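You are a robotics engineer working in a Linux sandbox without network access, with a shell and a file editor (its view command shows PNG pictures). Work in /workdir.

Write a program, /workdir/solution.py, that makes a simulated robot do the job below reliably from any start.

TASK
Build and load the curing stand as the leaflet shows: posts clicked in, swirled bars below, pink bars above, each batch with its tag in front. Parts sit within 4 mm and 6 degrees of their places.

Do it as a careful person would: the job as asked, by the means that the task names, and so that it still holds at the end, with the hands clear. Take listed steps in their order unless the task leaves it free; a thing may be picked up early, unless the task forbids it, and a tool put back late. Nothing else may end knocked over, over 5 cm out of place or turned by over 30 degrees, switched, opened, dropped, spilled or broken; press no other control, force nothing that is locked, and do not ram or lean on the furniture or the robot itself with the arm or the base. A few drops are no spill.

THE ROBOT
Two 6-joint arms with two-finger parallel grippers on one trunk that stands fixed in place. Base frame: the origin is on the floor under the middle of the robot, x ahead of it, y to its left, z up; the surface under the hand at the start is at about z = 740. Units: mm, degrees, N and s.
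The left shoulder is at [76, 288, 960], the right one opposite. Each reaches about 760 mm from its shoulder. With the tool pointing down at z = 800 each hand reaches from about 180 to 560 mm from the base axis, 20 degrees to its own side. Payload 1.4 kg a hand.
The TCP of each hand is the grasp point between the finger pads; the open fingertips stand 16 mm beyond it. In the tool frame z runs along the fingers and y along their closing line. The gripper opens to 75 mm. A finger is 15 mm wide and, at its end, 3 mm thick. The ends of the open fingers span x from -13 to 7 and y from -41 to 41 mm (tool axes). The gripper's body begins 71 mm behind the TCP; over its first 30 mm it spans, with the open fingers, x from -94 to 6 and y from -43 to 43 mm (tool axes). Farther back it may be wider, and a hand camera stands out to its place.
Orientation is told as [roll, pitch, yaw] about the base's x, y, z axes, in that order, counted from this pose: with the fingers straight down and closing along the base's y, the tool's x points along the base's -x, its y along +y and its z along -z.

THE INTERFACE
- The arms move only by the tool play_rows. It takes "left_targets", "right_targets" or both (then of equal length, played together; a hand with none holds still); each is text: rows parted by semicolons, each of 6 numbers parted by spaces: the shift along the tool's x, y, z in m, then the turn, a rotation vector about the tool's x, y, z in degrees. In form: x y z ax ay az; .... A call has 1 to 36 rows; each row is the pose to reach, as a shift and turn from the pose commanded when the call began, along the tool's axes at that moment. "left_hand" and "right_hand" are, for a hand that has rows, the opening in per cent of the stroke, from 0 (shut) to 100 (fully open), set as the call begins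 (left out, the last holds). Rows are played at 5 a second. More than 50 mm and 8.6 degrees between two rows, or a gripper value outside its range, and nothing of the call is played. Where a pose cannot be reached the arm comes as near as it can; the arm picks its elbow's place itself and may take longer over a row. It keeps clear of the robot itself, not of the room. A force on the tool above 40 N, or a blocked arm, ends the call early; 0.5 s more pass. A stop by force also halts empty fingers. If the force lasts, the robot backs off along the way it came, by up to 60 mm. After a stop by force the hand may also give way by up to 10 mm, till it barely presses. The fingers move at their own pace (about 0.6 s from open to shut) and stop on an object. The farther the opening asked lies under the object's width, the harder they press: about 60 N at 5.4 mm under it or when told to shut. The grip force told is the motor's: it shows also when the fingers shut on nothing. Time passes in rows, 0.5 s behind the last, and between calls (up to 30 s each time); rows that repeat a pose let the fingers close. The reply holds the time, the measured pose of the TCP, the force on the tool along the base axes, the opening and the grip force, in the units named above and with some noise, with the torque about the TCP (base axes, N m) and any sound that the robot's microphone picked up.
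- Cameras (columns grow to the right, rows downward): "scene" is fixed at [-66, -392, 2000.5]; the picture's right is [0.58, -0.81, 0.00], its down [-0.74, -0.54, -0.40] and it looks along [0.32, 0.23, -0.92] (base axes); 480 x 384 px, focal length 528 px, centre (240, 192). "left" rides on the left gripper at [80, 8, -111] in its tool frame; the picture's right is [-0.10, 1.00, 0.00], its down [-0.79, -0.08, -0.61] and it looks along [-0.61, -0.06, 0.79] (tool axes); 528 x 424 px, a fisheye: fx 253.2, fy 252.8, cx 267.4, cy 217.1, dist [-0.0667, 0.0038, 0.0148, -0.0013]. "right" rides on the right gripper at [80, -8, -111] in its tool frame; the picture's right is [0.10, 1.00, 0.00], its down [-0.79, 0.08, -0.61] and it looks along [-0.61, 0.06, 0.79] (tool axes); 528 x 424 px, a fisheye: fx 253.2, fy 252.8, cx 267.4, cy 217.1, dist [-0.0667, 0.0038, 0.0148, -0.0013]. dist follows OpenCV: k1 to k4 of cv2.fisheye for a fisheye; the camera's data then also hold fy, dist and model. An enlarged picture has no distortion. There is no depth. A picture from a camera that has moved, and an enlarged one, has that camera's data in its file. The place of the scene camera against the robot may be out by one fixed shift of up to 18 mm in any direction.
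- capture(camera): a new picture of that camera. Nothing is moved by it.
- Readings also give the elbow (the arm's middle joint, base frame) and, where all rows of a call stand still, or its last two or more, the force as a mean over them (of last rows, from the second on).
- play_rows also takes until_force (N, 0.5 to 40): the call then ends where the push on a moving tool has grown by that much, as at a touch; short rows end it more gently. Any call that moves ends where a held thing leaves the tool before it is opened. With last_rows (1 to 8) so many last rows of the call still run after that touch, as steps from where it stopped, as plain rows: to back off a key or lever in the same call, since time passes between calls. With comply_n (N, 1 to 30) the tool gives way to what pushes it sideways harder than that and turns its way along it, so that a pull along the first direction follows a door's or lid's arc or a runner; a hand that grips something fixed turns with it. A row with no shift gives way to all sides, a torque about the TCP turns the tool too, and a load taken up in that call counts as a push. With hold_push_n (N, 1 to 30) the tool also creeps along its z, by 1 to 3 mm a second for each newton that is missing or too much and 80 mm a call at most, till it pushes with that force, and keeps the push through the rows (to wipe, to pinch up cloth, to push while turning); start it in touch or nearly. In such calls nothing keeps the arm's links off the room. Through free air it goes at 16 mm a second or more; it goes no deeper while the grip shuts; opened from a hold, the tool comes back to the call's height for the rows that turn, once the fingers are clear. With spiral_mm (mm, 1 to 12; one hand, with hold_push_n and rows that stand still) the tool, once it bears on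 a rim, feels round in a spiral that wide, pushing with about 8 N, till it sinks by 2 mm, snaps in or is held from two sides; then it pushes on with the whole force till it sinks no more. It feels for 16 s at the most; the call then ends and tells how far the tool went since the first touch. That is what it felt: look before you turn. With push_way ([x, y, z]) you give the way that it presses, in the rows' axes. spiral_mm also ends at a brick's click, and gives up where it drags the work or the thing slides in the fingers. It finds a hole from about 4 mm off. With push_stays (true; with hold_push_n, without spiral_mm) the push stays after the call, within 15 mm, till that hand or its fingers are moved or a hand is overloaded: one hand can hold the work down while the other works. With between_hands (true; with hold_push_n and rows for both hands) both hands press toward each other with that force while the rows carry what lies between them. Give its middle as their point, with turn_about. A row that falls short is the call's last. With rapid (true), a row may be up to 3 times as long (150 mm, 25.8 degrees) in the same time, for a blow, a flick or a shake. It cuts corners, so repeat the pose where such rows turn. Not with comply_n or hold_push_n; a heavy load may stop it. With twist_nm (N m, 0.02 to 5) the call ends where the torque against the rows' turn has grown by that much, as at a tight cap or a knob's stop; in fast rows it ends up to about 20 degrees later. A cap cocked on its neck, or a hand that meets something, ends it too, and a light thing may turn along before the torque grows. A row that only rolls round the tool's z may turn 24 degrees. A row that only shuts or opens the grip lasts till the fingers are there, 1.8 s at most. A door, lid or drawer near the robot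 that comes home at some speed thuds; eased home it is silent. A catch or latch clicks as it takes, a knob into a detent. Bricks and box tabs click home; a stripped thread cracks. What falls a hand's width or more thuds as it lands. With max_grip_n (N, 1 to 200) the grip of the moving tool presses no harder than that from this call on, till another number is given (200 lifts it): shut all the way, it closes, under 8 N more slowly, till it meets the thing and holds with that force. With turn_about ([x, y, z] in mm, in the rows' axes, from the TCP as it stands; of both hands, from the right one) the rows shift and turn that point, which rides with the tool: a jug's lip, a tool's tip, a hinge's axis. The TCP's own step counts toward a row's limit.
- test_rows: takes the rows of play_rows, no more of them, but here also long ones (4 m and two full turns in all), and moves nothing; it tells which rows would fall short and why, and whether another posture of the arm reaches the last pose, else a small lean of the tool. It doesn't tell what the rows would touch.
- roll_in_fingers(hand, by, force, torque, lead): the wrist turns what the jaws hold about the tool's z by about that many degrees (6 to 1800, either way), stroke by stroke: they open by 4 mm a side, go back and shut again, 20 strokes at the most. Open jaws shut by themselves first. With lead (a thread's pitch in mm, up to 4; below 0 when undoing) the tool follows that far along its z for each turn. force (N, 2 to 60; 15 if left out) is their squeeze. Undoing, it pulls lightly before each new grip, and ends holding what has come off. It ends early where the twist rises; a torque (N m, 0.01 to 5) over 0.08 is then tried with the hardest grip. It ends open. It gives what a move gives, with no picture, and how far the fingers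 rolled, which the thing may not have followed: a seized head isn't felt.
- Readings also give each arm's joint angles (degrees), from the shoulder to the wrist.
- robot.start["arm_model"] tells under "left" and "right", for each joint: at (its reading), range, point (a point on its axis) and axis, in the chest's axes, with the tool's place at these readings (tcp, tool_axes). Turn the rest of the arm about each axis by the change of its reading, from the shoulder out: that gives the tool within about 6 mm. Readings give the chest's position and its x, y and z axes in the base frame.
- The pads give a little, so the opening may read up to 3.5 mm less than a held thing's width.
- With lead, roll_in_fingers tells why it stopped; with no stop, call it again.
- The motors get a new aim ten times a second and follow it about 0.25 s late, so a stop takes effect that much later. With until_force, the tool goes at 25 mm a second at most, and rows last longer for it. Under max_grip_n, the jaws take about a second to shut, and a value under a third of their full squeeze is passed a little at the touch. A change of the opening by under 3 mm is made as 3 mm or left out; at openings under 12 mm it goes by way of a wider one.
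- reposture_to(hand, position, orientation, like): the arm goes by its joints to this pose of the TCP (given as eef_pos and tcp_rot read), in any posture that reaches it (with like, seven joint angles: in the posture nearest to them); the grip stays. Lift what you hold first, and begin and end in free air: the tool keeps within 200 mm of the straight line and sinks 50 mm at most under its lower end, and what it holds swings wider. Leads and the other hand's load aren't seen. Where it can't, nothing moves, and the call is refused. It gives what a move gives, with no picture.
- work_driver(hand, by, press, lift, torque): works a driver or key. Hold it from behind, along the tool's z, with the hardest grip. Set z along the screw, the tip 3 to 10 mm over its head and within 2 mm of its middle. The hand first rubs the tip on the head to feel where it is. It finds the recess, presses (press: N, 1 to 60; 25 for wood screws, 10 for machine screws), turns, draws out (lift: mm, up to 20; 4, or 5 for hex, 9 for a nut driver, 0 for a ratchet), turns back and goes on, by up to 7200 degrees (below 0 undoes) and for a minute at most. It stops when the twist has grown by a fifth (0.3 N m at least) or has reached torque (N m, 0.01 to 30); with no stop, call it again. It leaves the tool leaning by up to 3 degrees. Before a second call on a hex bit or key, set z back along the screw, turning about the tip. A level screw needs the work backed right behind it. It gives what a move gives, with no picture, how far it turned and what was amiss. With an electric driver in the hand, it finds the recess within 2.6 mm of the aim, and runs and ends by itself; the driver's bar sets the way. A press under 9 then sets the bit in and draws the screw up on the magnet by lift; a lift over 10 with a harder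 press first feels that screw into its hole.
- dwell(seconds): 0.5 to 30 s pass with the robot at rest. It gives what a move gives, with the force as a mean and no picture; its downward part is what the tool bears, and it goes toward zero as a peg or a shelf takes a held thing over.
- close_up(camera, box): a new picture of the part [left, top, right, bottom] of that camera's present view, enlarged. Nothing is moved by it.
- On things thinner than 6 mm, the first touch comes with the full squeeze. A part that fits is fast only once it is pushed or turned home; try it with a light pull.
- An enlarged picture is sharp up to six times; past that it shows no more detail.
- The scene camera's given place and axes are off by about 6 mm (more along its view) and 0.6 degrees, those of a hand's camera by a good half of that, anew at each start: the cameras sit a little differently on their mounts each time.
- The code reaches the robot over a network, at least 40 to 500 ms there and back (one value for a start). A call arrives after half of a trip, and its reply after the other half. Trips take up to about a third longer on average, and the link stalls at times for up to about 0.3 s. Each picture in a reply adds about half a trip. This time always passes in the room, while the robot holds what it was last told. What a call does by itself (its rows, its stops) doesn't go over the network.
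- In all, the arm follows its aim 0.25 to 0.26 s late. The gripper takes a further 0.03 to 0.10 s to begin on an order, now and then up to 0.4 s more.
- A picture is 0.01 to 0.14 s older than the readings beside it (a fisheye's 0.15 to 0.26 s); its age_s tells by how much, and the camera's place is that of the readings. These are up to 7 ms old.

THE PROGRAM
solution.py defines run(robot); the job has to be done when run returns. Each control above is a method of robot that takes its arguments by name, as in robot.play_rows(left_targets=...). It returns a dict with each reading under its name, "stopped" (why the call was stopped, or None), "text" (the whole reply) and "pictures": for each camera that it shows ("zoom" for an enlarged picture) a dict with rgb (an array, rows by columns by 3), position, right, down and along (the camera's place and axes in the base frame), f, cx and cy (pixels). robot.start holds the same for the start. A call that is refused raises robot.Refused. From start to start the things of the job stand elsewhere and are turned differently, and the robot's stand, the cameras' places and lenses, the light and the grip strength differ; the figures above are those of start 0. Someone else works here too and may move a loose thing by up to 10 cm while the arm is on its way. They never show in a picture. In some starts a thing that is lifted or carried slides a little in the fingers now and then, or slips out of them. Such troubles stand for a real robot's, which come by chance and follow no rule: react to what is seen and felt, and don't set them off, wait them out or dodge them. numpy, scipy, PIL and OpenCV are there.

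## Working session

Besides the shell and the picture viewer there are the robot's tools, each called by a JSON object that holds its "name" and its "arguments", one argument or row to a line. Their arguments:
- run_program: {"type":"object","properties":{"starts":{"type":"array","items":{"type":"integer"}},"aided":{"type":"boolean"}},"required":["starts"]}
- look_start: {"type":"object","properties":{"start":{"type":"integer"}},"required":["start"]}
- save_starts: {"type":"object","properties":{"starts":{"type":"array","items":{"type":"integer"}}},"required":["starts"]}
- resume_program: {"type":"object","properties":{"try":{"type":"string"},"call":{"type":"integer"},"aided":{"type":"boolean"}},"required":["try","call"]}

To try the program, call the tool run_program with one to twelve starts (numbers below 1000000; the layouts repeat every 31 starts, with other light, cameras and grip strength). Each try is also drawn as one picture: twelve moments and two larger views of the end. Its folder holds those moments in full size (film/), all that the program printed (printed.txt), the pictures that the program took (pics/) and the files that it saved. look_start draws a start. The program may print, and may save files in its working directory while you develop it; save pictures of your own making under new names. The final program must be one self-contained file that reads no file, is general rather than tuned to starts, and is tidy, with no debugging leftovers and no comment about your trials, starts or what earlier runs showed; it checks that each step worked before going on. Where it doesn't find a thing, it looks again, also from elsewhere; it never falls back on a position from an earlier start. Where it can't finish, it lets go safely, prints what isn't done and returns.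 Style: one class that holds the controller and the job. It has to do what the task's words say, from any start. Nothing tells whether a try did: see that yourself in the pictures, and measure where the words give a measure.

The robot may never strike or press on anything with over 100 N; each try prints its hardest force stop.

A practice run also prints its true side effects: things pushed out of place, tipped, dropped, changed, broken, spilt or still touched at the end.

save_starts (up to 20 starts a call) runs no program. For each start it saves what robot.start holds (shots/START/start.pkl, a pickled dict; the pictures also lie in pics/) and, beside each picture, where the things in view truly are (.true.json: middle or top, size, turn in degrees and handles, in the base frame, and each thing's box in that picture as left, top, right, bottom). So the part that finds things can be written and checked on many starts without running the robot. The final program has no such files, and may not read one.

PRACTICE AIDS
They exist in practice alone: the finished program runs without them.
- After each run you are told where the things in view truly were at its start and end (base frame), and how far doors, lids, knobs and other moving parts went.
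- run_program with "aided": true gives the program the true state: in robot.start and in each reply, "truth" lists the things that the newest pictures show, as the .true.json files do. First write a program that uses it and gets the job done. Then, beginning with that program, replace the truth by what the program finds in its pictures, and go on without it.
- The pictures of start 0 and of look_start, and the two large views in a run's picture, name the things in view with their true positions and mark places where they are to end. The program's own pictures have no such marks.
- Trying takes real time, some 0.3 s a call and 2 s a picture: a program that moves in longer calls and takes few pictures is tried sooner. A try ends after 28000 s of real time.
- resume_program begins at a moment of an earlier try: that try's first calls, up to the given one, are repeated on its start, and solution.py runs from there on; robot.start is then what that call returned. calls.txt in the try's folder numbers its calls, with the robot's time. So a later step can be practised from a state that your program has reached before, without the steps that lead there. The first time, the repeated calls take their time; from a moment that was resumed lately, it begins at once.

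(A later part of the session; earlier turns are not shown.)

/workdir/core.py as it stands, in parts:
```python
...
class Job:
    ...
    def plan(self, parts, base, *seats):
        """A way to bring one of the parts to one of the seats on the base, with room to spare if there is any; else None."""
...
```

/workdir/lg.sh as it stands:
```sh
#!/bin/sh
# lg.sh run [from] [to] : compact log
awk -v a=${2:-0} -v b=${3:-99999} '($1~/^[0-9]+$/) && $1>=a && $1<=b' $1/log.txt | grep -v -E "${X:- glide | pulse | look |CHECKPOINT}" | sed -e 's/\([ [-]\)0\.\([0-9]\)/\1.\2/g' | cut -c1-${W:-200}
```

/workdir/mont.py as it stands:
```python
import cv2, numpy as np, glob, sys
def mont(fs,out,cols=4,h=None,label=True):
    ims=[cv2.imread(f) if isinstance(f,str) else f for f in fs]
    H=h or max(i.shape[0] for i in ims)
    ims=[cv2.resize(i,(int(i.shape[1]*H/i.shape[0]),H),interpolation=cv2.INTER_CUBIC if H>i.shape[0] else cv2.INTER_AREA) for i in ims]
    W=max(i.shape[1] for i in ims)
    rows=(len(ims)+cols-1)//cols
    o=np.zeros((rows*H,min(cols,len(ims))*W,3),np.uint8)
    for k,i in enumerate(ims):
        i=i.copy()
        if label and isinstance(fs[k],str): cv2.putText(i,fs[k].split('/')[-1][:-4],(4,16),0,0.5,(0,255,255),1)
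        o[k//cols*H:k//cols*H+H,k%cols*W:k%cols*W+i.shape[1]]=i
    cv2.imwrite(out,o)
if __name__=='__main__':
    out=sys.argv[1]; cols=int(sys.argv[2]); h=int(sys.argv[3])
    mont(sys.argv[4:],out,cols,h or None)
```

View /workdir/v/m.jpg

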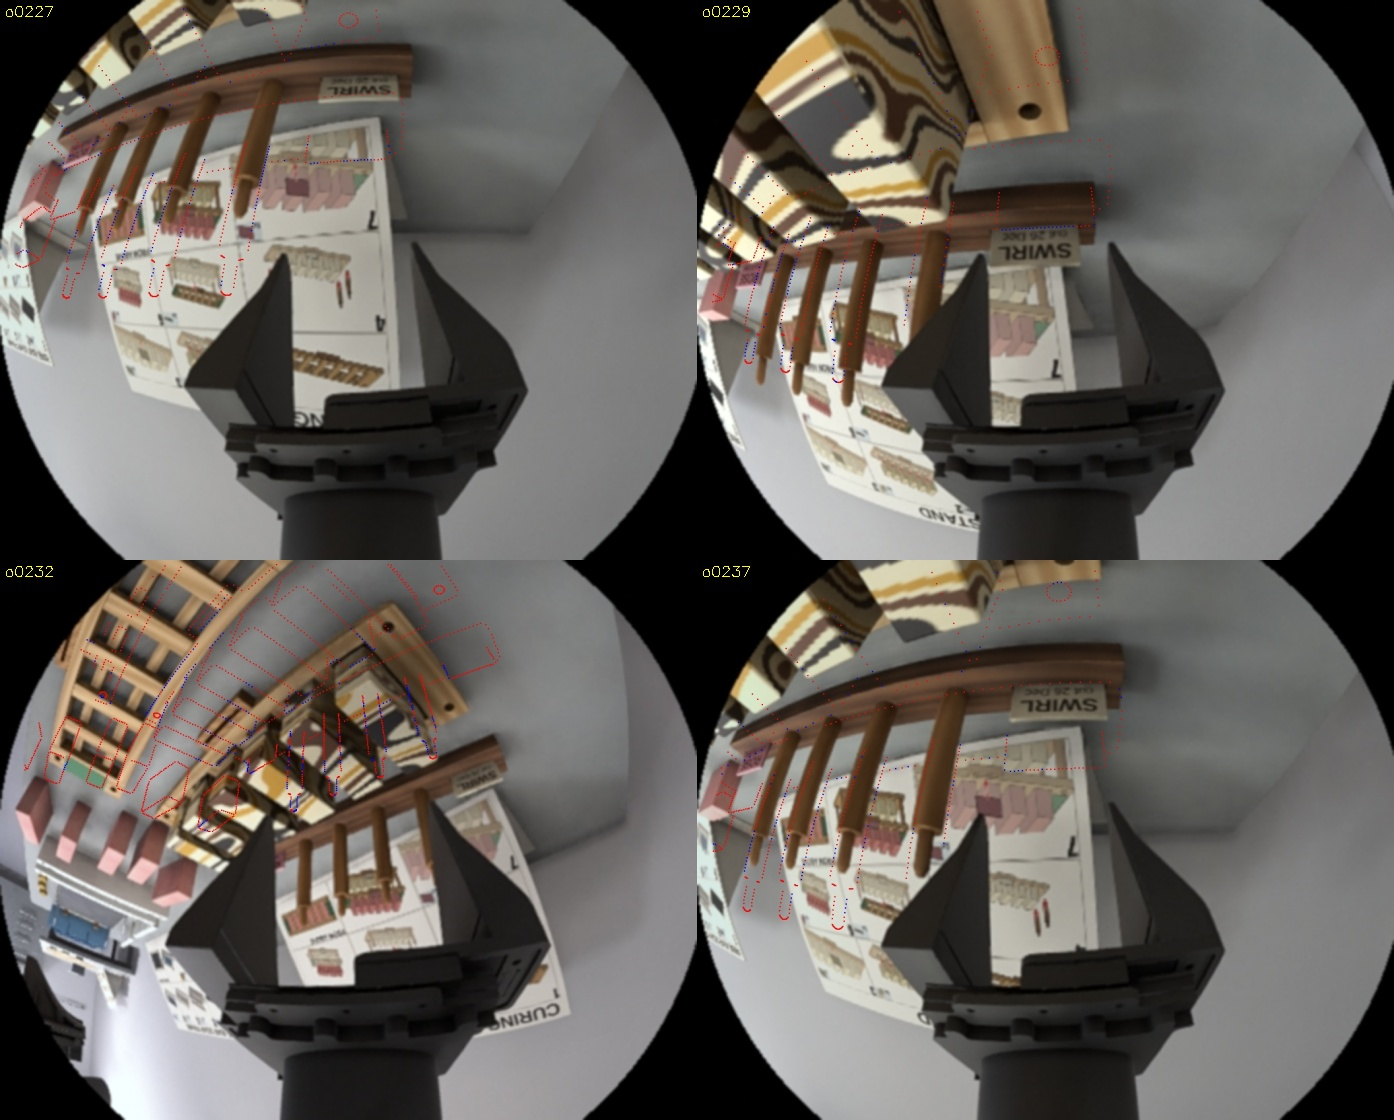

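```bash
cd /workdir && python3 mont.py v/m.jpg 3 420 runs/044_start41/o0026.jpg runs/044_start41/o0046.jpg runs/044_start45/o0046.jpg runs/044_start48/o0210.jpg runs/044_start48/o0214.jpg runs/044_start48/o0223.jpg runs/044_start46/o0192.jpg runs/044_start46/o0196.jpg runs/044_start46/o0198.jpg;  X=' pulse |CHECKPOINT| close ' W=190 sh lg.sh runs/044_start48 198 218;  X=' pulse |CHECKPOINT| close ' W=190 sh lg.sh runs/044_start46 188 198 | grep -E 'glide|plan'
```

```text
198 345 glide left [.15 -.13 -.30 -.02 .37 .05] q [-8.4 6.8 147.6 46.4 17.1 107.3] [-.12 -.48 .31 -.21 .01 .07] [.00 1.00 1.00 -1.00 .00 .00]
198 345 trim left .6x [.62 -.55 -.23 .14 -.43 .04] st [.07 .03 -.40 -.17 .04 -.18]
198 345 at grasp [.57 -.52 -.26 .14 -.42 .04]
199 347 closed 27.80 26.20
200 351 glide left [.40 -.95 .01 -.09 -.53 .07] q [-7.1 12.6 140.5 47.4 17.6 106.0] [.17 .44 -.38 .34 .06 -.20] [1.00 1.00 1.00 -1.00 1.00 -1.00]
200 351 drawn 30 27.80
202 354 glide left [.23 -.47 .68 -.06 -.78 -.02] q [-6.9 5.2 136.3 59.5 17.4 105.7] [.13 .83 -.37 .34 -.07 -.10] [1.00 -1.00 -1.00 1.00 .00 -1.00]
202 354 TROUBLE the fingers have no good hold of the swirled bar
203 356 glide left [-.64 .03 .51 .02 -.37 -.15] q [-7.0 -1.47 130.8 71.0 17.4 105.8] [.09 .53 -.29 .11 -.08 .13] [.00 -1.00 -1.00 1.00 .00 .00]
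204 363 glide left [-.26 -.14 -.73 -.02 -.64 .23] q [-4.1 1.54 118.0 69.6 2.62 -.26] [-.06 .54 -.58 .57 .02 -.16] [1.00 1.00 -1.00 -1.00 -1.00 -1.00]
205 363 look left [240.1 286.7 927.3] jump [-.22 -.48 .57 .47 -.00 .04] b1.00 g1.00
206 368 glide left [1.21 -.70 1.53 -.13 -.30 .08] q [8.3 -18.0 131.4 65.8 2.31 -57.7] [.09 .09 .28 -.13 .21 -.12] [1.00 -1.00 1.00 -1.00 -1.00 -1.00]
207 368 look left [213.6 358.6 931.3] jump [-.39 .08 -.18 -.19 .25 -.09] b1.00 g1.00
209 377 glide left [-.21 .08 -.78 .24 .11 .14] q [-15.3 -15.7 129.7 64.9 2.43 56.0] [.09 -.14 -.07 .01 -.17 -.23] [-1.00 1.00 1.00 -1.00 1.00 1.00]
210 377 look left [212.0 219.7 928.7] jump [-.63 .42 -.49 .06 -.01 .18] b1.00 g1.00 r0.91
210 377 refound swirled bar .90 [-5.8 -6.5 .38 .97 -1.67 .33]
210 377 plan swirled bar 8 left turn 0 0 tilt .00 lean -7 at [.00 .00 13.0] open 41 spare 8
213 399 glide left [-.44 .25 -.26 -.18 .22 .04] q [-18.3 -7.2 148.2 43.0 .91 -62.7] [-.32 -.07 -.03 -.08 .21 .29] [-1.00 1.00 1.00 -1.00 -1.00 1.00]
214 399 look left [206.5 289.8 831.0] jump [.47 2.22 -.31 .26 .22 .05] b0.99 g1.00 r0.97
214 399 follow swirled bar 8 [-.33 -1.06 -.68 -.05 .56 -.66] .81
215 401 trim left 2.5y* .7x [-.97 -.17 -.18 .18 .19 -.35] st [-.03 -.03 -.40 -.17 .10 -.26]
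216 403 glide left [-.38 1.82 .86 .74 -.19 -.12] q [-19.5 2.38 152.8 29.3 .61 -62.6] [.20 .38 -.14 -.26 -.79 -.19] [.00 1.00 1.00 -1.00 .00 .00]
217 404 trim left 1.8y .6x [-.55 -.45 .74 .44 -.17 -.67] st [-.03 -.03 -.40 -.11 .06 -.26]
217 404 at grasp [-.60 -.33 .68 .44 -.17 -.68]
218 407 closed .00 14.30
188 392 plan swirl tag 19 left turn 0 0 tilt 30.00 lean -3 at [.00 .00 13.0] open 58 spare 2
189 397 glide left [-11.6 6.4 -23.5 1.73 4.0 .27] q [-22.5 72.4 30.5 53.3 4.7 16.7] [-.09 -4.2 4.0 -4.2 -.16 -.19] [1.00 1.00 -1.00 1.00 1.00 1.00]
192 399 plan swirl tag 19 left turn 0 0 tilt 35.00 lean -6 at [.00 .00 13.0] open 63 spare .50
193 405 glide left [-7.2 3.0 -13.2 .81 2.38 -.33] q [-21.9 74.0 27.7 52.5 2.55 18.2] [-.09 -1.91 1.50 -1.98 .25 .27] [1.00 1.00 -1.00 1.00 -1.00 1.00]
196 407 plan swirl tag 19 left turn 0 0 tilt 40.00 lean -9 at [.00 .00 13.0] open 63 spare .50
197 412 glide left [-5.1 2.68 -2.35 .29 .49 -.25] q [-21.5 68.9 38.9 42.9 2.47 22.2] [-.01 1.63 -3.6 1.47 -.03 .26] [1.00 1.00 1.00 -1.00 1.00 1.00]
```

View /workdir/v/m.jpg

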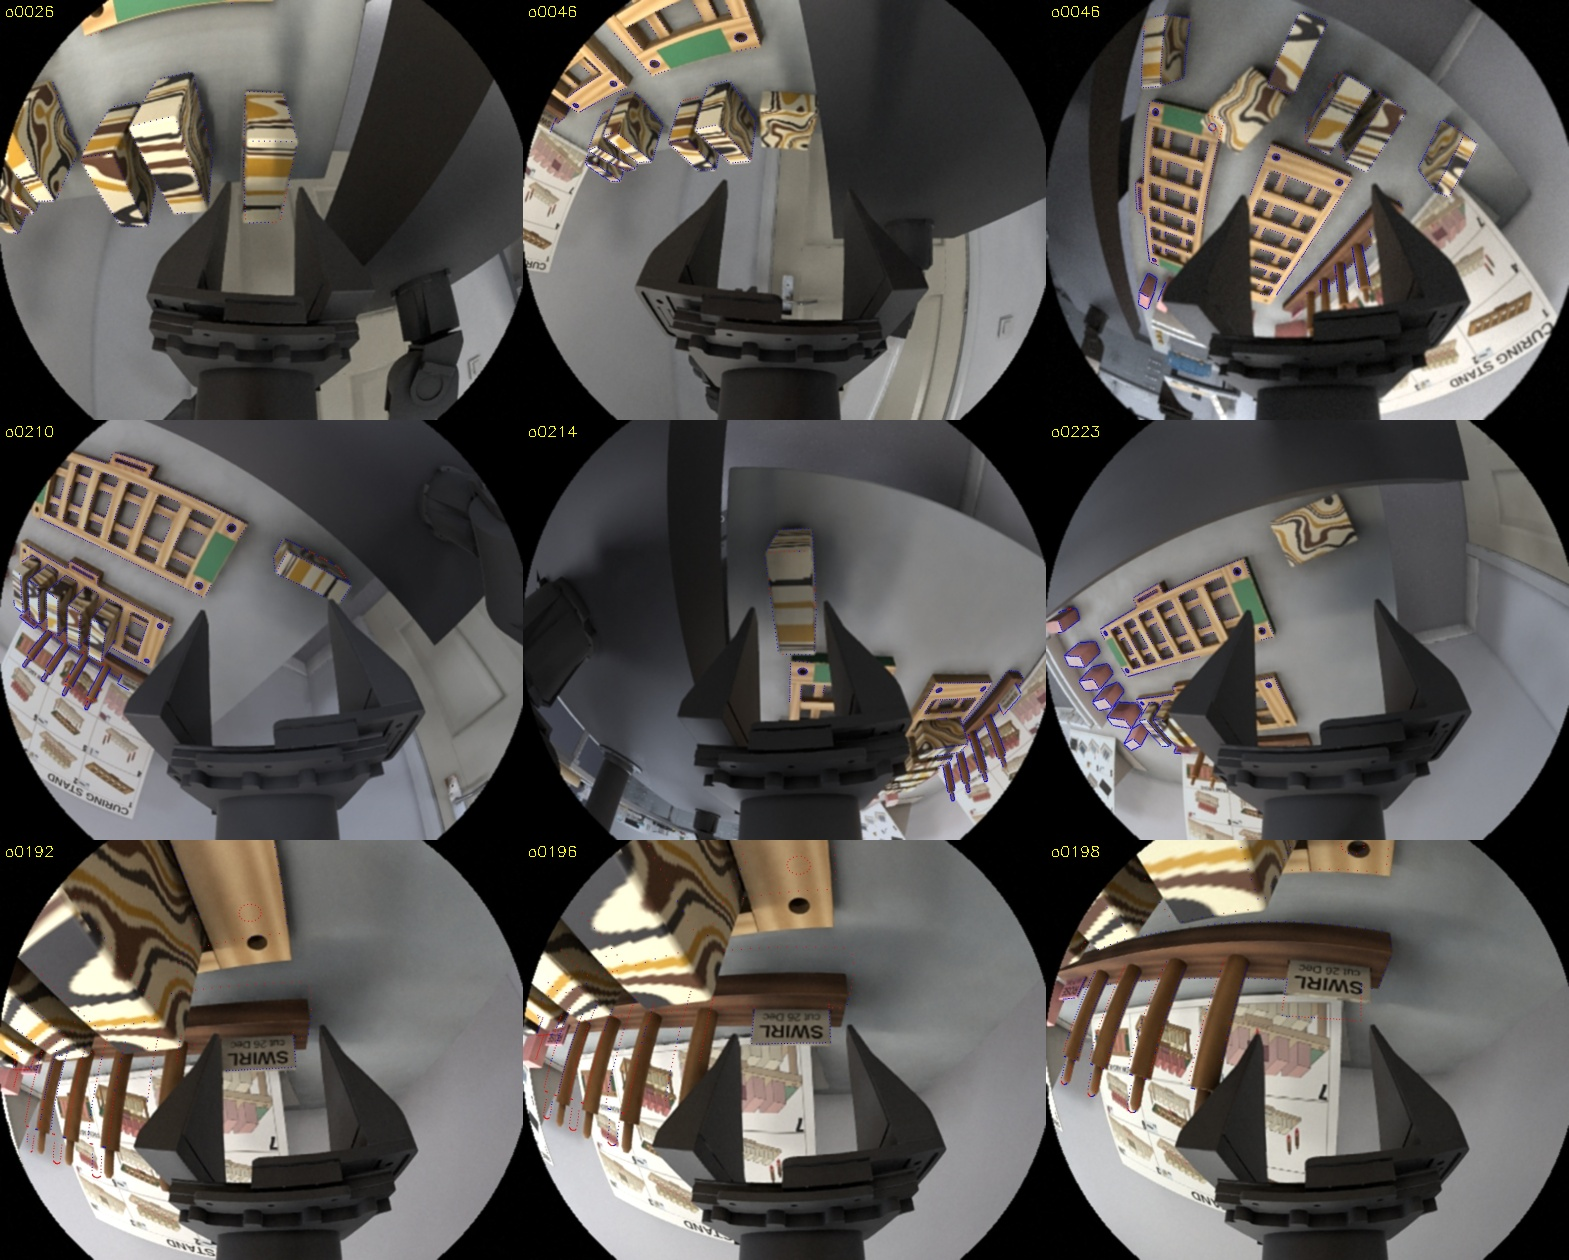

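```bash
cd /workdir && cat > ds.py <<'EOF'
import sys,glob,re,numpy as np
np.set_printoptions(precision=1,suppress=True,linewidth=200)
D=[];A=[]
for f in sorted(sum((glob.glob('runs/%s_*/log.txt'%r) for r in sys.argv[1:]),[])):
    L=[l for l in open(f) if ' pulse ' not in l and l[0].isdigit()]
    V=lambda l:[np.array(m.split(),float) for m in re.findall(r'\[([-\d. ]+)\]',l)]
    for i,l in enumerate(L):
        w=l.split()
        if w[2]=='plan': plan=w
        if w[2]=='glide' and i+2<len(L) and (L[i+1].split()[2]=='BLOCKED' or L[i+2].split()[2]=='at' and L[i+1].split()[2]=='trim'):
            v=V(l); D.append((f[5:-8],w[0],' '.join(plan[3:5]),float(plan[plan.index('lean')+1]),float(plan[plan.index('open')+1]),v[0],v[1],L[i+1].split()[2]=='BLOCKED'))
        if w[2]=='glide' and i+1<len(L) and L[i+1].split()[2]=='look' and L[i-1].split()[2] in('plan','CHECKPOINT','glide'):
            v=V(l); A.append(np.r_[v[1][2],v[0][:3]])
b=[d for d in D if 'bar' in d[2]]; x=np.array([abs(d[5][0]) for d in b]); print('bar descents',len(b),'|x| pct',np.percentile(x,(50,80,90,95,99)))
for d in b:
    if abs(d[5][0])>3.5 or d[7]: print(d[:5],d[5],'J3',d[6][2],'BLOCKED' if d[7] else '')
A=np.array(A)
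for lo,hi in ((0,32),(32,38),(38,45),(45,60),(60,100),(100,170)):
    a=A[(A[:,0]>=lo)&(A[:,0]<hi)]
    if len(a): print('J3',lo,hi,len(a),'z err pct',np.percentile(a[:,3],(0,5,50,95,100)),'xy',np.percentile(np.hypot(a[:,1],a[:,2]),(50,95,100)))
EOF
python3 ds.py 039 042 044
```

```text
bar descents 297 |x| pct [0.7 1.3 1.6 2.2 3.4]
('039_start99', '676', 'pink bar', 17.0, 44.0) [-3.   0.4 23.9 -0.   2.7 -1.5] J3 148.4 BLOCKED
('039_start99', '678', 'pink bar', 17.0, 44.0) [-8.4 -1.   0.6 -0.1  1.7 -0.7] J3 147.6 
('042_start15', '199', 'swirled bar', 14.0, 48.0) [ 4.1 -1.3  1.5 -0.1 -0.6  0. ] J3 48.0 
('044_start41', '32', 'swirled bar', 7.0, 41.0) [ 9.2  0.2 12.1  0.8 -1.1 -1.1] J3 52.0 BLOCKED
('044_start42', '180', 'swirled bar', 17.0, 44.0) [-1.3 -2.  40.1 -0.5  0.2  0.1] J3 48.9 BLOCKED
J3 0 32 6 z err pct [-23.5 -20.9  -3.8  13.9  19.2] xy [ 6.2 11.9 13.2]
J3 32 38 8 z err pct [-1.2 -1.2 -0.3  7.6  9. ] xy [5.2 7.1 7.7]
J3 38 45 23 z err pct [-12.8  -4.7  -1.6   3.4   3.6] xy [ 1.9  5.5 11. ]
J3 45 60 233 z err pct [-16.4  -4.4  -0.8   2.4  12.7] xy [1.9 4.8 8. ]
J3 60 100 504 z err pct [-8.9 -2.6 -0.1  2.2  5.5] xy [1.5 3.5 9.1]
J3 100 170 289 z err pct [-5.2 -2.2 -0.4  1.5 28.3] xy [ 1.4  3.5 15.7]
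```

```bash
cd /workdir && wc -l parts/*.py && cat parts/a_geometry.py parts/b_models.py
```

```text
  133 parts/a_geometry.py
  327 parts/b_models.py
  427 parts/c_seeing.py
  239 parts/d_moving.py
  149 parts/e_job.py
  490 parts/f_job.py
 1765 total
"""Builds and loads the soap curing stand in the leaflet's order.

The hand cameras fit outline models of the parts.  A Kalman filter learns from these fits how far
each arm truly is from its readings, and every part is steered to its seat by sight.
Units are mm, degrees and N; poses are 4 x 4 matrices in the base frame.
"""
import re
from collections import Counter
from contextlib import suppress
from functools import lru_cache
from itertools import islice, product
from types import SimpleNamespace as Bag

import cv2
import numpy as np
from scipy.spatial.transform import Rotation

TABLE = 740.0
SIDE = {'left': 1, 'right': -1}
DOWN = np.diag([-1.0, 1.0, -1.0])
JOINT_LOW, JOINT_HIGH = np.array([-120, -60, 21, -86, -84, -115]), np.array([120, 110, 165, 86, 84, 115])


# ---------------------------------------------------------------- poses and arm geometry

def rx(a):
    c, s = np.cos(np.radians(a)), np.sin(np.radians(a))
    return np.array([[1, 0, 0], [0, c, -s], [0, s, c]])


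def ry(a):
    c, s = np.cos(np.radians(a)), np.sin(np.radians(a))
    return np.array([[c, 0, s], [0, 1, 0], [-s, 0, c]])


def rz(a):
    c, s = np.cos(np.radians(a)), np.sin(np.radians(a))
    return np.array([[c, -s, 0], [s, c, 0], [0, 0, 1]])


def pose(p=(0, 0, 0), R=np.eye(3)):
    T = np.eye(4)
    T[:3, :3], T[:3, 3] = R, p
    return T


def inv(T):
    return pose(-T[:3, :3].T @ T[:3, 3], T[:3, :3].T)


def apply(T, points):
    return np.asarray(points, float) @ T[:3, :3].T + T[:3, 3]


def nudged(T, step):
    """T shifted, and turned about its own origin, by a step given in the outer frame's axes."""
    return pose(T[:3, 3] + step[:3], Rotation.from_rotvec(step[3:], degrees=True).as_matrix() @ T[:3, :3])


def offset(A, B):
    """The step that nudges A to B."""
    return np.r_[B[:3, 3] - A[:3, 3], Rotation.from_matrix(B[:3, :3] @ A[:3, :3].T).as_rotvec(degrees=True)]


def riding(arm):
    """The matrix that turns a body's step into the step of a point at arm from its origin."""
    rows = np.eye(6)
    rows[:3, 3:] = np.radians(np.cross(arm, np.eye(3)))
    return rows


def raised(T, height):
    return pose((0, 0, height)) @ T


def heading(T):
    return np.degrees(np.arctan2(T[1, 0], T[0, 0]))


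def unit(v):
    return v / (np.linalg.norm(v, axis=-1, keepdims=True) + 1e-12)


def tool_turn(yaw=0.0, tilt=0.0):
    """Fingers down, then swung ahead by tilt about their closing line, then turned by yaw."""
    return rz(yaw) @ ry(-tilt) @ DOWN


def shoulder(hand):
    return np.array([60.0, 300.0 * SIDE[hand], 960.0])


def chain(hand, q):
    """The tool's pose and the Jacobian (mm and degrees per degree) at the six joint angles q."""
    A = rz(q[0])
    B = A @ ry(q[1])
    C = B @ ry(q[2] - 90)
    D = C @ ry(q[3] - 90)
    R = D @ rx(q[4]) @ rz(q[5]) @ DOWN
    links = [shoulder(hand), A @ [20, 0, 0], B @ [0, 0, 264], C @ [245, 0, 60], D @ [0, 0, -74], np.zeros(3)]
    points = np.cumsum(links, 0)
    tcp = points[-1] + R @ [44, 0, 166.3]
    axes = np.array([A[:, 2], A[:, 1], A[:, 1], A[:, 1], D[:, 0], -R[:, 2]])
    return pose(tcp, R), np.c_[np.radians(np.cross(axes, tcp - points)), axes].T


def joints(hand, T, least_bend=0.0):
    """The joint angles that bring the tool to T, or as near as an arm with that bend at the elbow comes."""
    R = T[:3, :3]
    wrist = T[:3, 3] - R @ [44, 0, 166.3] - shoulder(hand)
    swing = np.degrees(np.arctan2(wrist[1], wrist[0]))
    M = rz(-swing) @ R @ DOWN
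    pitch = np.degrees(np.arctan2(M[0, 2], M[2, 2]))
    v = rz(-swing) @ wrist + ry(pitch) @ [0, 0, 74] - [20, 0, 0]
    upper, fore = 264.0, np.hypot(245, 60)
    bend = np.arccos(np.clip((v[0] ** 2 + v[2] ** 2 - upper ** 2 - fore ** 2) / (2 * upper * fore), -1, 1))
    bend = max(bend, np.radians(least_bend))
    lift = np.degrees(np.arctan2(v[0], v[2]) - np.arctan2(fore * np.sin(bend), upper + fore * np.cos(bend)))
    elbow = np.degrees(bend + np.arctan2(60, 245))
    return np.array([swing, lift, elbow, pitch + 180 - lift - elbow,
                     np.degrees(np.arcsin(-M[1, 2])), np.degrees(np.arctan2(M[1, 0], M[1, 1]))])


def friction(q):
    """Degrees by which each joint trails its command; the shoulder's share grows with its load."""
    reach = 20 + 264 * np.sin(np.radians(q[1])) + 252 * np.sin(np.radians(q[1] + q[2] - 14))
    return np.array([0.36, 0.25 + 0.0026 * reach, 0.9, 0.78, 0.68, 0.6])


def joint_margin(q):
    """Degrees left to the nearest end of a joint's useful range; a nearly straight elbow counts threefold."""
    return min(((q - JOINT_LOW) / [1, 1, 3, 1, 1, 1]).min(), (JOINT_HIGH - q).min())


# ---------------------------------------------------------------- shapes of the parts

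# Weights under which an outline is a step down from inside to outside: for red, green, blue and for a step of any colour.
WOOD, DARK_WOOD, PINK = (1.2, 0.3, -1.0, 0), (1.0, -0.9, -0.6, 0), (1.0, -2.0, 1.0, 0.35)
BRIGHT, DARK, ANY = (0.4, 0.4, 0.2, 0), (-0.4, -0.4, -0.2, 0), (0, 0, 0, 1.0)

# A shelf's origin is under the middle of its frame; y runs along it and the tag holder is at -x.
SHELF_TOP, POCKET_FLOOR = 17.0, 8.0
POCKETS = 48.0 * (np.arange(6) - 2.5)
HOLES = [(44.0 * i, 156.0 * j) for i in (1, -1) for j in (1, -1)]
SLOT_X, SLOT_FLOOR = -65.5, 5.0
# Bars, tags and the rack have their origin in the middle; half sizes:
BAR, TAG, RACK = np.array([41.5, 14.0, 30.0]), np.array([1.5, 25.0, 18.0]), np.array([20.0, 170.0, 9.0])
RACK_POSTS, RACK_TAGS = (-75.0, -25.0, 25.0, 75.0), (-135.0, 135.0)
# A post's origin is the middle of its lower shoulder.
POST_RADIUS, POST_BODY, PEG_RADIUS, TIP_RADIUS, PEG_UP, PEG_DOWN = 8.0, 86.0, 4.0, 3.4, 23.5, 11.0


def inside(points, T, boxes, grow=0.0):
    """Which points lie in one of the boxes of a body at T."""
    local = apply(inv(T), points)[:, None]
    return ((local > boxes[:, 0] - grow) & (local < boxes[:, 1] + grow)).all(2).any(1)


def solids(bodies):
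    """The boxes of bodies, each given as (pose, boxes), by their middles, axes and half sizes."""
    rows = [(apply(T, (low + high) / 2), T[:3, :3], (high - low) / 2) for T, boxes in bodies for low, high in boxes]
    return tuple(map(np.array, zip(*rows)))


def gap(points, obstacles, enough=20.0):
    """How far the points stay from the solids; below zero inside one."""
    middles, axes, halves = obstacles
    span = np.einsum('nij,nj->ni', np.abs(axes), halves) + enough
    near = ((middles + span > points.min(0)) & (middles - span < points.max(0))).all(1)
    if not near.any():
        return enough
    points = points[points[:, 2] < (middles + span)[near, 2].max()]
    beyond = np.abs((points - middles[near, None]) @ axes[near]) - halves[near, None]
    return np.maximum(np.maximum(beyond[..., 0], beyond[..., 1]), beyond[..., 2]).min(initial=enough)


def lattice(low, high, step):
    axes = [np.linspace(a, b, int(np.ceil((b - a) / step)) + 1) for a, b in zip(low, high)]
    return np.stack(np.meshgrid(*axes, indexing='ij'), -1).reshape(-1, 3)


def skin(low, high, step):
    points = lattice(low, high, step)
    return points[(np.isclose(points, low) | np.isclose(points, high)).any(1)]


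def line(a, b, outward, colour, step=4.0):
    """Outline samples, a row each: point, tangent, outward direction, colour weights."""
    a, b = np.array(a, float), np.array(b, float)
    n = max(1, round(np.linalg.norm(b - a) / step))
    points = a + ((np.arange(n) + 0.5) / n)[:, None] * (b - a)
    return np.c_[points, np.tile(np.r_[unit(b - a), outward, colour], (n, 1))]


def arc(centre, radius, angles, sense, colour):
    out = np.c_[np.cos(np.radians(angles)), np.sin(np.radians(angles)), 0 * angles]
    return np.c_[centre + radius * out, np.cross([0, 0, 1], out), sense * out, np.tile(colour, (len(out), 1))]


def shelf_outline(green):
    top, rows = SHELF_TOP, []
    for s in (-1, 1):
        rows += [line((57, 2 * s, top), (57, 168 * s, top), (1, 0, 0), WOOD),
                 line((-57, 36 * s, top), (-57, 168 * s, top), (-1, 0, 0), WOOD),
                 line((-72, 33 * s, top), (-59, 33 * s, top), (0, s, 0), WOOD),
                 line((-74, 0, top), (-74, 31 * s, top), (-1, 0, 0), WOOD),
                 line((SLOT_X + 2.15 * s, -24, top), (SLOT_X + 2.15 * s, 24, top), (-s, 0, 0), WOOD)]
        for a, b in ((-54, -34), (34, 54)) if green else ((-54, 54),):
            rows.append(line((a, 170 * s, top), (b, 170 * s, top), (0, s, 0), WOOD))
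        if not green:
            rows.append(line((-41, 136 * s, top), (41, 136 * s, top), (0, -s, 0), WOOD))
        for y in POCKETS:
            rows.append(line((44 * s, y - 13, top), (44 * s, y + 13, top), (-s, 0, 0), WOOD))
            rows += [line((23 * s + 6 * t, y - 10, 8), (23 * s + 6 * t, y + 10, 8), (t, 0, 0), WOOD) for t in (-1, 1)]
        for k, (a, b) in product(range(-2, 3), ((-41, -33), (-12, 12), (33, 41))):
            rows.append(line((a, 48 * k + 8 * s, 16.7), (b, 48 * k + 8 * s, 16.7), (0, s, 0), WOOD))
    rows += [arc((x, y, top), 4.8 if green else 4.4, np.arange(0.0, 360, 20), -1, WOOD) for x, y in HOLES]
    return np.vstack(rows)


def box_outline(half, eye, colour, crease, step, inset):
    """The edges of a box that show from eye, inset for their rounding; a crease steps down from the top to the side."""
    rows = []
    for along, si, sj in product(range(3), (-1, 1), (-1, 1)):
        i, j = [k for k in range(3) if k != along]
        ni, nj, t = si * np.eye(3)[i], sj * np.eye(3)[j], np.eye(3)[along]
        middle = (ni + nj) * (half - inset)
        facing = unit(eye - middle) @ np.c_[ni, nj]
        spacing = step / max(np.linalg.norm(np.cross(t, unit(eye - middle))), 0.15)
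        ends = middle - t * max(half[along] - 2, 0.5), middle + t * max(half[along] - 2, 0.5)
        if facing.min() < 0 < facing.max():
            rows.append(line(*ends, ni + nj, colour, spacing))
        elif facing.min() > 0.1 and crease is not None and j == 2:
            rows.append(line(*ends, ni - nj, crease, spacing))
    return np.vstack(rows)


def post_outline(eye):
    """Both shoulders, the sides, the flat end of the lower peg and the round end of the upper one."""
    toward, ball = np.degrees(np.arctan2(eye[1], eye[0])), np.array([0, 0, POST_BODY + PEG_UP - TIP_RADIUS])
    rows = [arc((0, 0, z), radius, toward + np.arange(-60.0, 61, 10), 1, ANY) for z, radius in ((0, POST_RADIUS), (-PEG_DOWN, PEG_RADIUS))]
    for s in (-1, 1):
        rows.append(arc((0, 0, POST_BODY), POST_RADIUS, toward + s * np.arange(130.0, 149, 3), 1, DARK))
        for radius, a, b in ((POST_RADIUS, 2, POST_BODY - 2), (PEG_RADIUS, -PEG_DOWN, -PEG_DOWN + 5), (TIP_RADIUS, POST_BODY + 6, ball[2])):
            out = rz(toward + s * np.degrees(np.arccos(min(1.0, radius / np.hypot(*eye[:2])))))[:, 0]
            rows.append(line(radius * out + [0, 0, a], radius * out + [0, 0, b], out, ANY, 2.5))
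    facing = rz(toward) @ ry(np.degrees(np.arccos(unit(eye - ball)[2])))
    return np.vstack(rows + [placed(pose(ball, facing), arc(0, TIP_RADIUS, np.arange(120.0, 241, 7.5), 1, DARK))])


def finger_outline(opening):
    rows, y = [], opening / 2
    for s in (-1, 1):
        rows += [line((6.0, s * (y + 2.45), 12), (6.3, s * (y + 6.5), -12), (0, s, 0), DARK, 1.5),
                 line((7.0, s * (y + 9.5), -22), (7.0, s * (y + 17.9), -42), (0, s, 0), DARK, 2),
                 line((-14.6, s * y, 6), (-30.4, s * y, -18), (0, -s, 0), DARK, 1.5),
                 line((4.4, s * (y + 0.7), 16), (4.4, s * (y + 2.0), 16), (0, 0, 1), DARK, 0.25)]
    return np.vstack(rows)


def hand_boxes(opening):
    """The gripper and its camera as boxes (low corner, high corner) in the tool frame."""
    steps = ((16, 0, -16, 4.5), (0, -16, -28, 7), (-16, -38, -45, 16), (-38, -50, -65, 22), (-50, -70, -94, 22))
    boxes = [((back, min(s * opening / 2, s * (opening / 2 + thick)), rear),
              (7, max(s * opening / 2, s * (opening / 2 + thick)), front))
             for front, rear, back, thick in steps for s in (-1, 1)]
    return np.array(boxes + [((-94, -45, -220), (7, 45, -60))], float)


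@lru_cache(maxsize=64)
def hand_points(opening):
    """Points on the skin of the gripper, its camera and the wrist, in the tool frame."""
    points = [skin((-94, -45, -100), (7, 45, -66), 15), skin((-80, -36, -230), (-8, 36, -110), 40),
              skin((66, -24, -130), (98, 24, -101), 13), skin((10, -15, -140), (60, 15, -110), 15)]
    for z, s in product((16, 8, 0, -10, -20, -30, -40, -50, -58), (-1, 1)):
        back = np.interp(-z, (-16, 38, 53, 58), (-9, -45, -70, -94))
        thick = np.interp(-z, (-16, 14, 50), (2.5, 6.8, 24.5))
        points += [lattice((back, s * y, z), (4.5 if z > 12 else 7, s * y, z), 10) for y in (opening / 2, opening / 2 + thick)]
    return np.vstack(points)


PAD = np.array([-5.0, 0.0, 6.0])        # the middle of the finger pads in the tool frame
# The trunk and the shoulders, which the arms keep out of by their readings.
ROBOT = solids([(np.eye(4), np.array([((-300, -440, 0), (165, 440, 857)), ((-50, 230, 856), (126, 370, 1060)),
                                      ((-50, -370, 856), (126, -230, 1060))], float))])
SHELF_BOXES = np.array(
    [((50.5 * s - 6.5, -136, 0), (50.5 * s + 6.5, 136, 17)) for s in (-1, 1)]
    + [((-57, 153 * s - 17, 0), (57, 153 * s + 17, 17)) for s in (-1, 1)]
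    + [((23 * s - 6, -136, 0), (23 * s + 6, 136, 8)) for s in (-1, 1)]
    + [((-44, 48 * k - 8, 8), (44, 48 * k + 8, 16.7)) for k in range(-2, 3)] + [((-74, -33, 0), (-57, 33, 17))], float)
SHELF_OUTLINE = {'bottom shelf': shelf_outline(False), 'green shelf': shelf_outline(True)}
BOXES = {'bottom shelf': SHELF_BOXES, 'green shelf': SHELF_BOXES, 'rack': np.array([(-RACK, RACK)]),
         'swirled bar': np.array([(-BAR, BAR)]), 'pink bar': np.array([(-BAR, BAR)]),
         'swirl tag': np.array([(-TAG, TAG)]), 'rose tag': np.array([(-TAG, TAG)]),
         'post': np.array([((-7, -7, 0), (7, 7, POST_BODY)), ((-3, -3, -PEG_DOWN), (3, 3, POST_BODY + PEG_UP))], float)}
# For finding a way a post counts as thick up to its tip, so that it cannot slip between the hand's points.
HULLS = {**BOXES, 'post': np.array([((-7.5, -7.5, 0), (7.5, 7.5, POST_BODY + PEG_UP))])}


def outline(kind, eye, enlarged=False):
    """The outline samples of a part as seen from eye, both in its own frame; a tag's crease shows only when enlarged."""
    if kind in SHELF_OUTLINE:
        return SHELF_OUTLINE[kind]
    if kind == 'post':
        return post_outline(eye)
    crease = ANY if enlarged else None
    return box_outline(BOXES[kind][0, 1], eye, *{
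        'rack': (DARK_WOOD, None, 4, 0.15), 'pink bar': (PINK, BRIGHT, 3, 0.25), 'swirled bar': (ANY, ANY, 3, 0.3),
        'rose tag': (PINK, crease, 2, 0.15), 'swirl tag': (ANY, crease, 2, 0.15)}[kind])


def crosses(points, eye, boxes, grow, start=0.0):
    """Which sight lines from the points to the eye run through a box, from start mm along them on."""
    way = eye - points
    length = np.linalg.norm(way, axis=1)
    way = way / length[:, None]
    way[np.abs(way) < 1e-9] = 1e-9
    hit = np.zeros(len(points), bool)
    for low, high in boxes:
        a, b = (low - grow - points) / way, (high + grow - points) / way
        enter, leave = np.minimum(a, b).max(1), np.maximum(a, b).min(1)
        hit |= (enter < leave) & (leave > start) & (enter < length)
    return hit


# ---------------------------------------------------------------- pictures

def project(lens, X):
    """Pixels of points given in the camera's frame."""
    x, y, z = X[..., 0], X[..., 1], X[..., 2]
    if lens.get('model') == 'fisheye':
        radius = np.hypot(x, y) + 1e-9
        angle = np.arctan2(radius, z)
        scale = angle * np.polyval(np.r_[lens['dist'][::-1], 1.0], angle ** 2) / radius
    else:
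        scale = 1 / np.maximum(z, 1e-3)
    return np.stack([lens['cx'] + lens['f'] * x * scale, lens['cy'] + lens.get('fy', lens['f']) * y * scale], -1) - 0.5


def sample(image, pixels):
    pixels = np.clip(pixels, -1, 2000).astype(np.float32)
    return cv2.remap(image, pixels[..., 0], pixels[..., 1], cv2.INTER_LINEAR, borderMode=cv2.BORDER_REPLICATE)


def pixels_of(view, points):
    return project(view.lens, apply(inv(view.tool @ view.mount), points))


def in_picture(view, points):
    X = apply(inv(view.tool @ view.mount), points)
    uv = project(view.lens, X)
    height, width = view.image.shape[:2]
    return (uv > 3).all(1) & (uv < [width - 4, height - 4]).all(1) & (unit(X)[:, 2] > np.cos(np.radians(61)))


def edge_steps(view, rows, reach):
    """Scans across each outline sample (base frame), reach pixels either way at every half pixel.

    Returns the colour steps met, and how each sample's place on its scan changes with its place in space."""
    X = rows[:, :3]
    uv = pixels_of(view, X)
    slope = np.stack([pixels_of(view, X + d) - uv for d in 0.01 * np.eye(3)], 1) / 0.01
    tangent = unit(np.einsum('nk,nkp->np', rows[:, 3:6], slope))
    normal = np.c_[-tangent[:, 1], tangent[:, 0]]
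    normal *= np.where(np.einsum('nk,nkp,np->n', rows[:, 6:9], slope, normal) < 0, -1, 1)[:, None]
    across = uv[:, None] + np.arange(-reach - 1, reach + 1.01, 0.5)[None, :, None] * normal[:, None]
    profile = sum(sample(view.image, across + k * tangent[:, None]) for k in (-1, 0, 1)) / 3
    drop = profile[:, :-2] - profile[:, 2:]
    any_step = np.sqrt((drop ** 2).mean(2) + 1.5 * (drop[..., 0] - drop[..., 2]) ** 2)
    return np.einsum('nsc,nc->ns', np.dstack([drop, any_step]), rows[:, 9:]), np.einsum('nkp,np->nk', slope, normal)


def peaks(steps):
    inner = steps[:, 1:-1]
    return np.where((inner >= steps[:, :-2]) & (inner >= steps[:, 2:]), np.maximum(inner, 0), 0)


def nearest_edges(steps):
    """How many pixels each sample lies outside its edge, and a weight for that finding."""
    peak, n = peaks(steps), np.arange(len(steps))
    reach = (peak.shape[1] - 1) / 4
    s = np.linspace(-reach, reach, peak.shape[1])
    best = np.argmax(np.sqrt(peak) * np.exp(-0.4 * (s / reach) ** 2), 1)
    before, here, after = (steps[n, best + k] for k in range(3))
    error = -s[best] - 0.5 * np.clip(0.5 * (before - after) / np.minimum(before - 2 * here + after, -1e-6), -1, 1)
    return error, np.clip((peak[n, best] - 3) / 6, 0, 1) / (1 + (3 * error / reach) ** 2)


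def consensus(steps, J, cov):
    """The change, of those that cov allows, which lays most samples on edges; J gives pixels per change."""
    steps, J = steps[::len(J) // 300 + 1], J[::len(J) // 300 + 1]
    peak = peaks(steps)
    peak = np.pad(peak / (peak + 10), ((0, 0), (8, 8))).astype(np.float32)
    chance, root, n = np.random.default_rng(0), np.linalg.cholesky(cov), np.arange(len(J))
    best = np.zeros((1, len(cov)))
    for scale, blur, count in ((1.5, 5, 1500), (0.5, 4, 60), (0.25, 3, 40), (0.1, 2, 30), (0.04, 1.5, 20)):
        s = np.arange(-12, 13)
        merit = np.max([np.roll(peak, k, 1) * w for k, w in zip(s, np.exp(-0.5 * (s / blur) ** 2))], 0)
        trials = np.r_[best, best.repeat(count, 0) + scale * chance.standard_normal((count * len(best), len(cov)))]
        place = np.clip(np.round(2 * trials @ (J @ root).T).astype(int) + peak.shape[1] // 2, 0, peak.shape[1] - 1)
        score = merit[n, place].mean(1) - 0.002 * (trials ** 2).sum(1)
        best = trials[np.argsort(-score)[:16]]
    return root @ best[0]


def improvement(steps, J, prior, so_far):
    """One robust Gauss-Newton step, and the covariance that it leaves."""
    error, weight = nearest_edges(steps)
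    cov = np.linalg.inv(prior + J.T @ (J * weight[:, None]))
    return -cov @ (prior @ so_far + J.T @ (weight * error)), cov


def borne_out(steps):
    """How well each sample has an edge within about a pixel, from 0 to 1."""
    peak = peaks(steps)
    s = (np.arange(peak.shape[1]) - peak.shape[1] // 2) / 2
    return (np.clip((peak - 3) / 6, 0, 1) * np.clip(2 - np.abs(s), 0, 1)).max(1)


def lever(points, origin, gradient):
    """The gradient with respect to a step (shift and turn) of the body that carries the points."""
    return np.c_[gradient, np.radians(np.cross(points - origin, gradient))]


def placed(T, rows):
    R = T[:3, :3].T
    return np.c_[apply(T, rows[:, :3]), rows[:, 3:6] @ R, rows[:, 6:9] @ R, rows[:, 9:]]


def softened(rgb):
    return cv2.GaussianBlur(rgb.astype(np.float32), (0, 0), 0.6)


def white_balance(rgb):
    """The gains under which the grey of table and floor reads 128."""
    dots = softened(rgb)[::4, ::4].reshape(-1, 3)
    dots = dots[(dots.mean(1) > 75) & (dots.max(1) < 250)]
    grey = np.median(dots, 0)
    for _ in range(3):
        tint = np.ptp(np.log(np.maximum(dots, 1) / grey), axis=1)
        grey = np.median(dots[tint < np.median(tint)], 0)
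    return (128 / grey).astype(np.float32)


def unlike_table(colours):
    """From 0 for the table's plain grey to 1 for what is coloured, dark or white."""
    light = colours.mean(-1)
    return np.clip(np.max([np.ptp(colours, axis=-1) / (0.12 * light.clip(20)) - 0.5, (85 - light) / 20, (light - 185) / 20], 0), 0, 1)


def soap_kind(colours):
    """Which soap has a top face of these colours, if any."""
    if len(colours) < 20:
        return None
    if (colours @ PINK[:3] > 0.07 * colours.mean(1)).mean() > 0.7:
        return 'pink bar'
    if (colours @ [1, 0, -1] > 20).mean() > 0.35 and colours.mean(1).std() > 18:
        return 'swirled bar'
    return None
```

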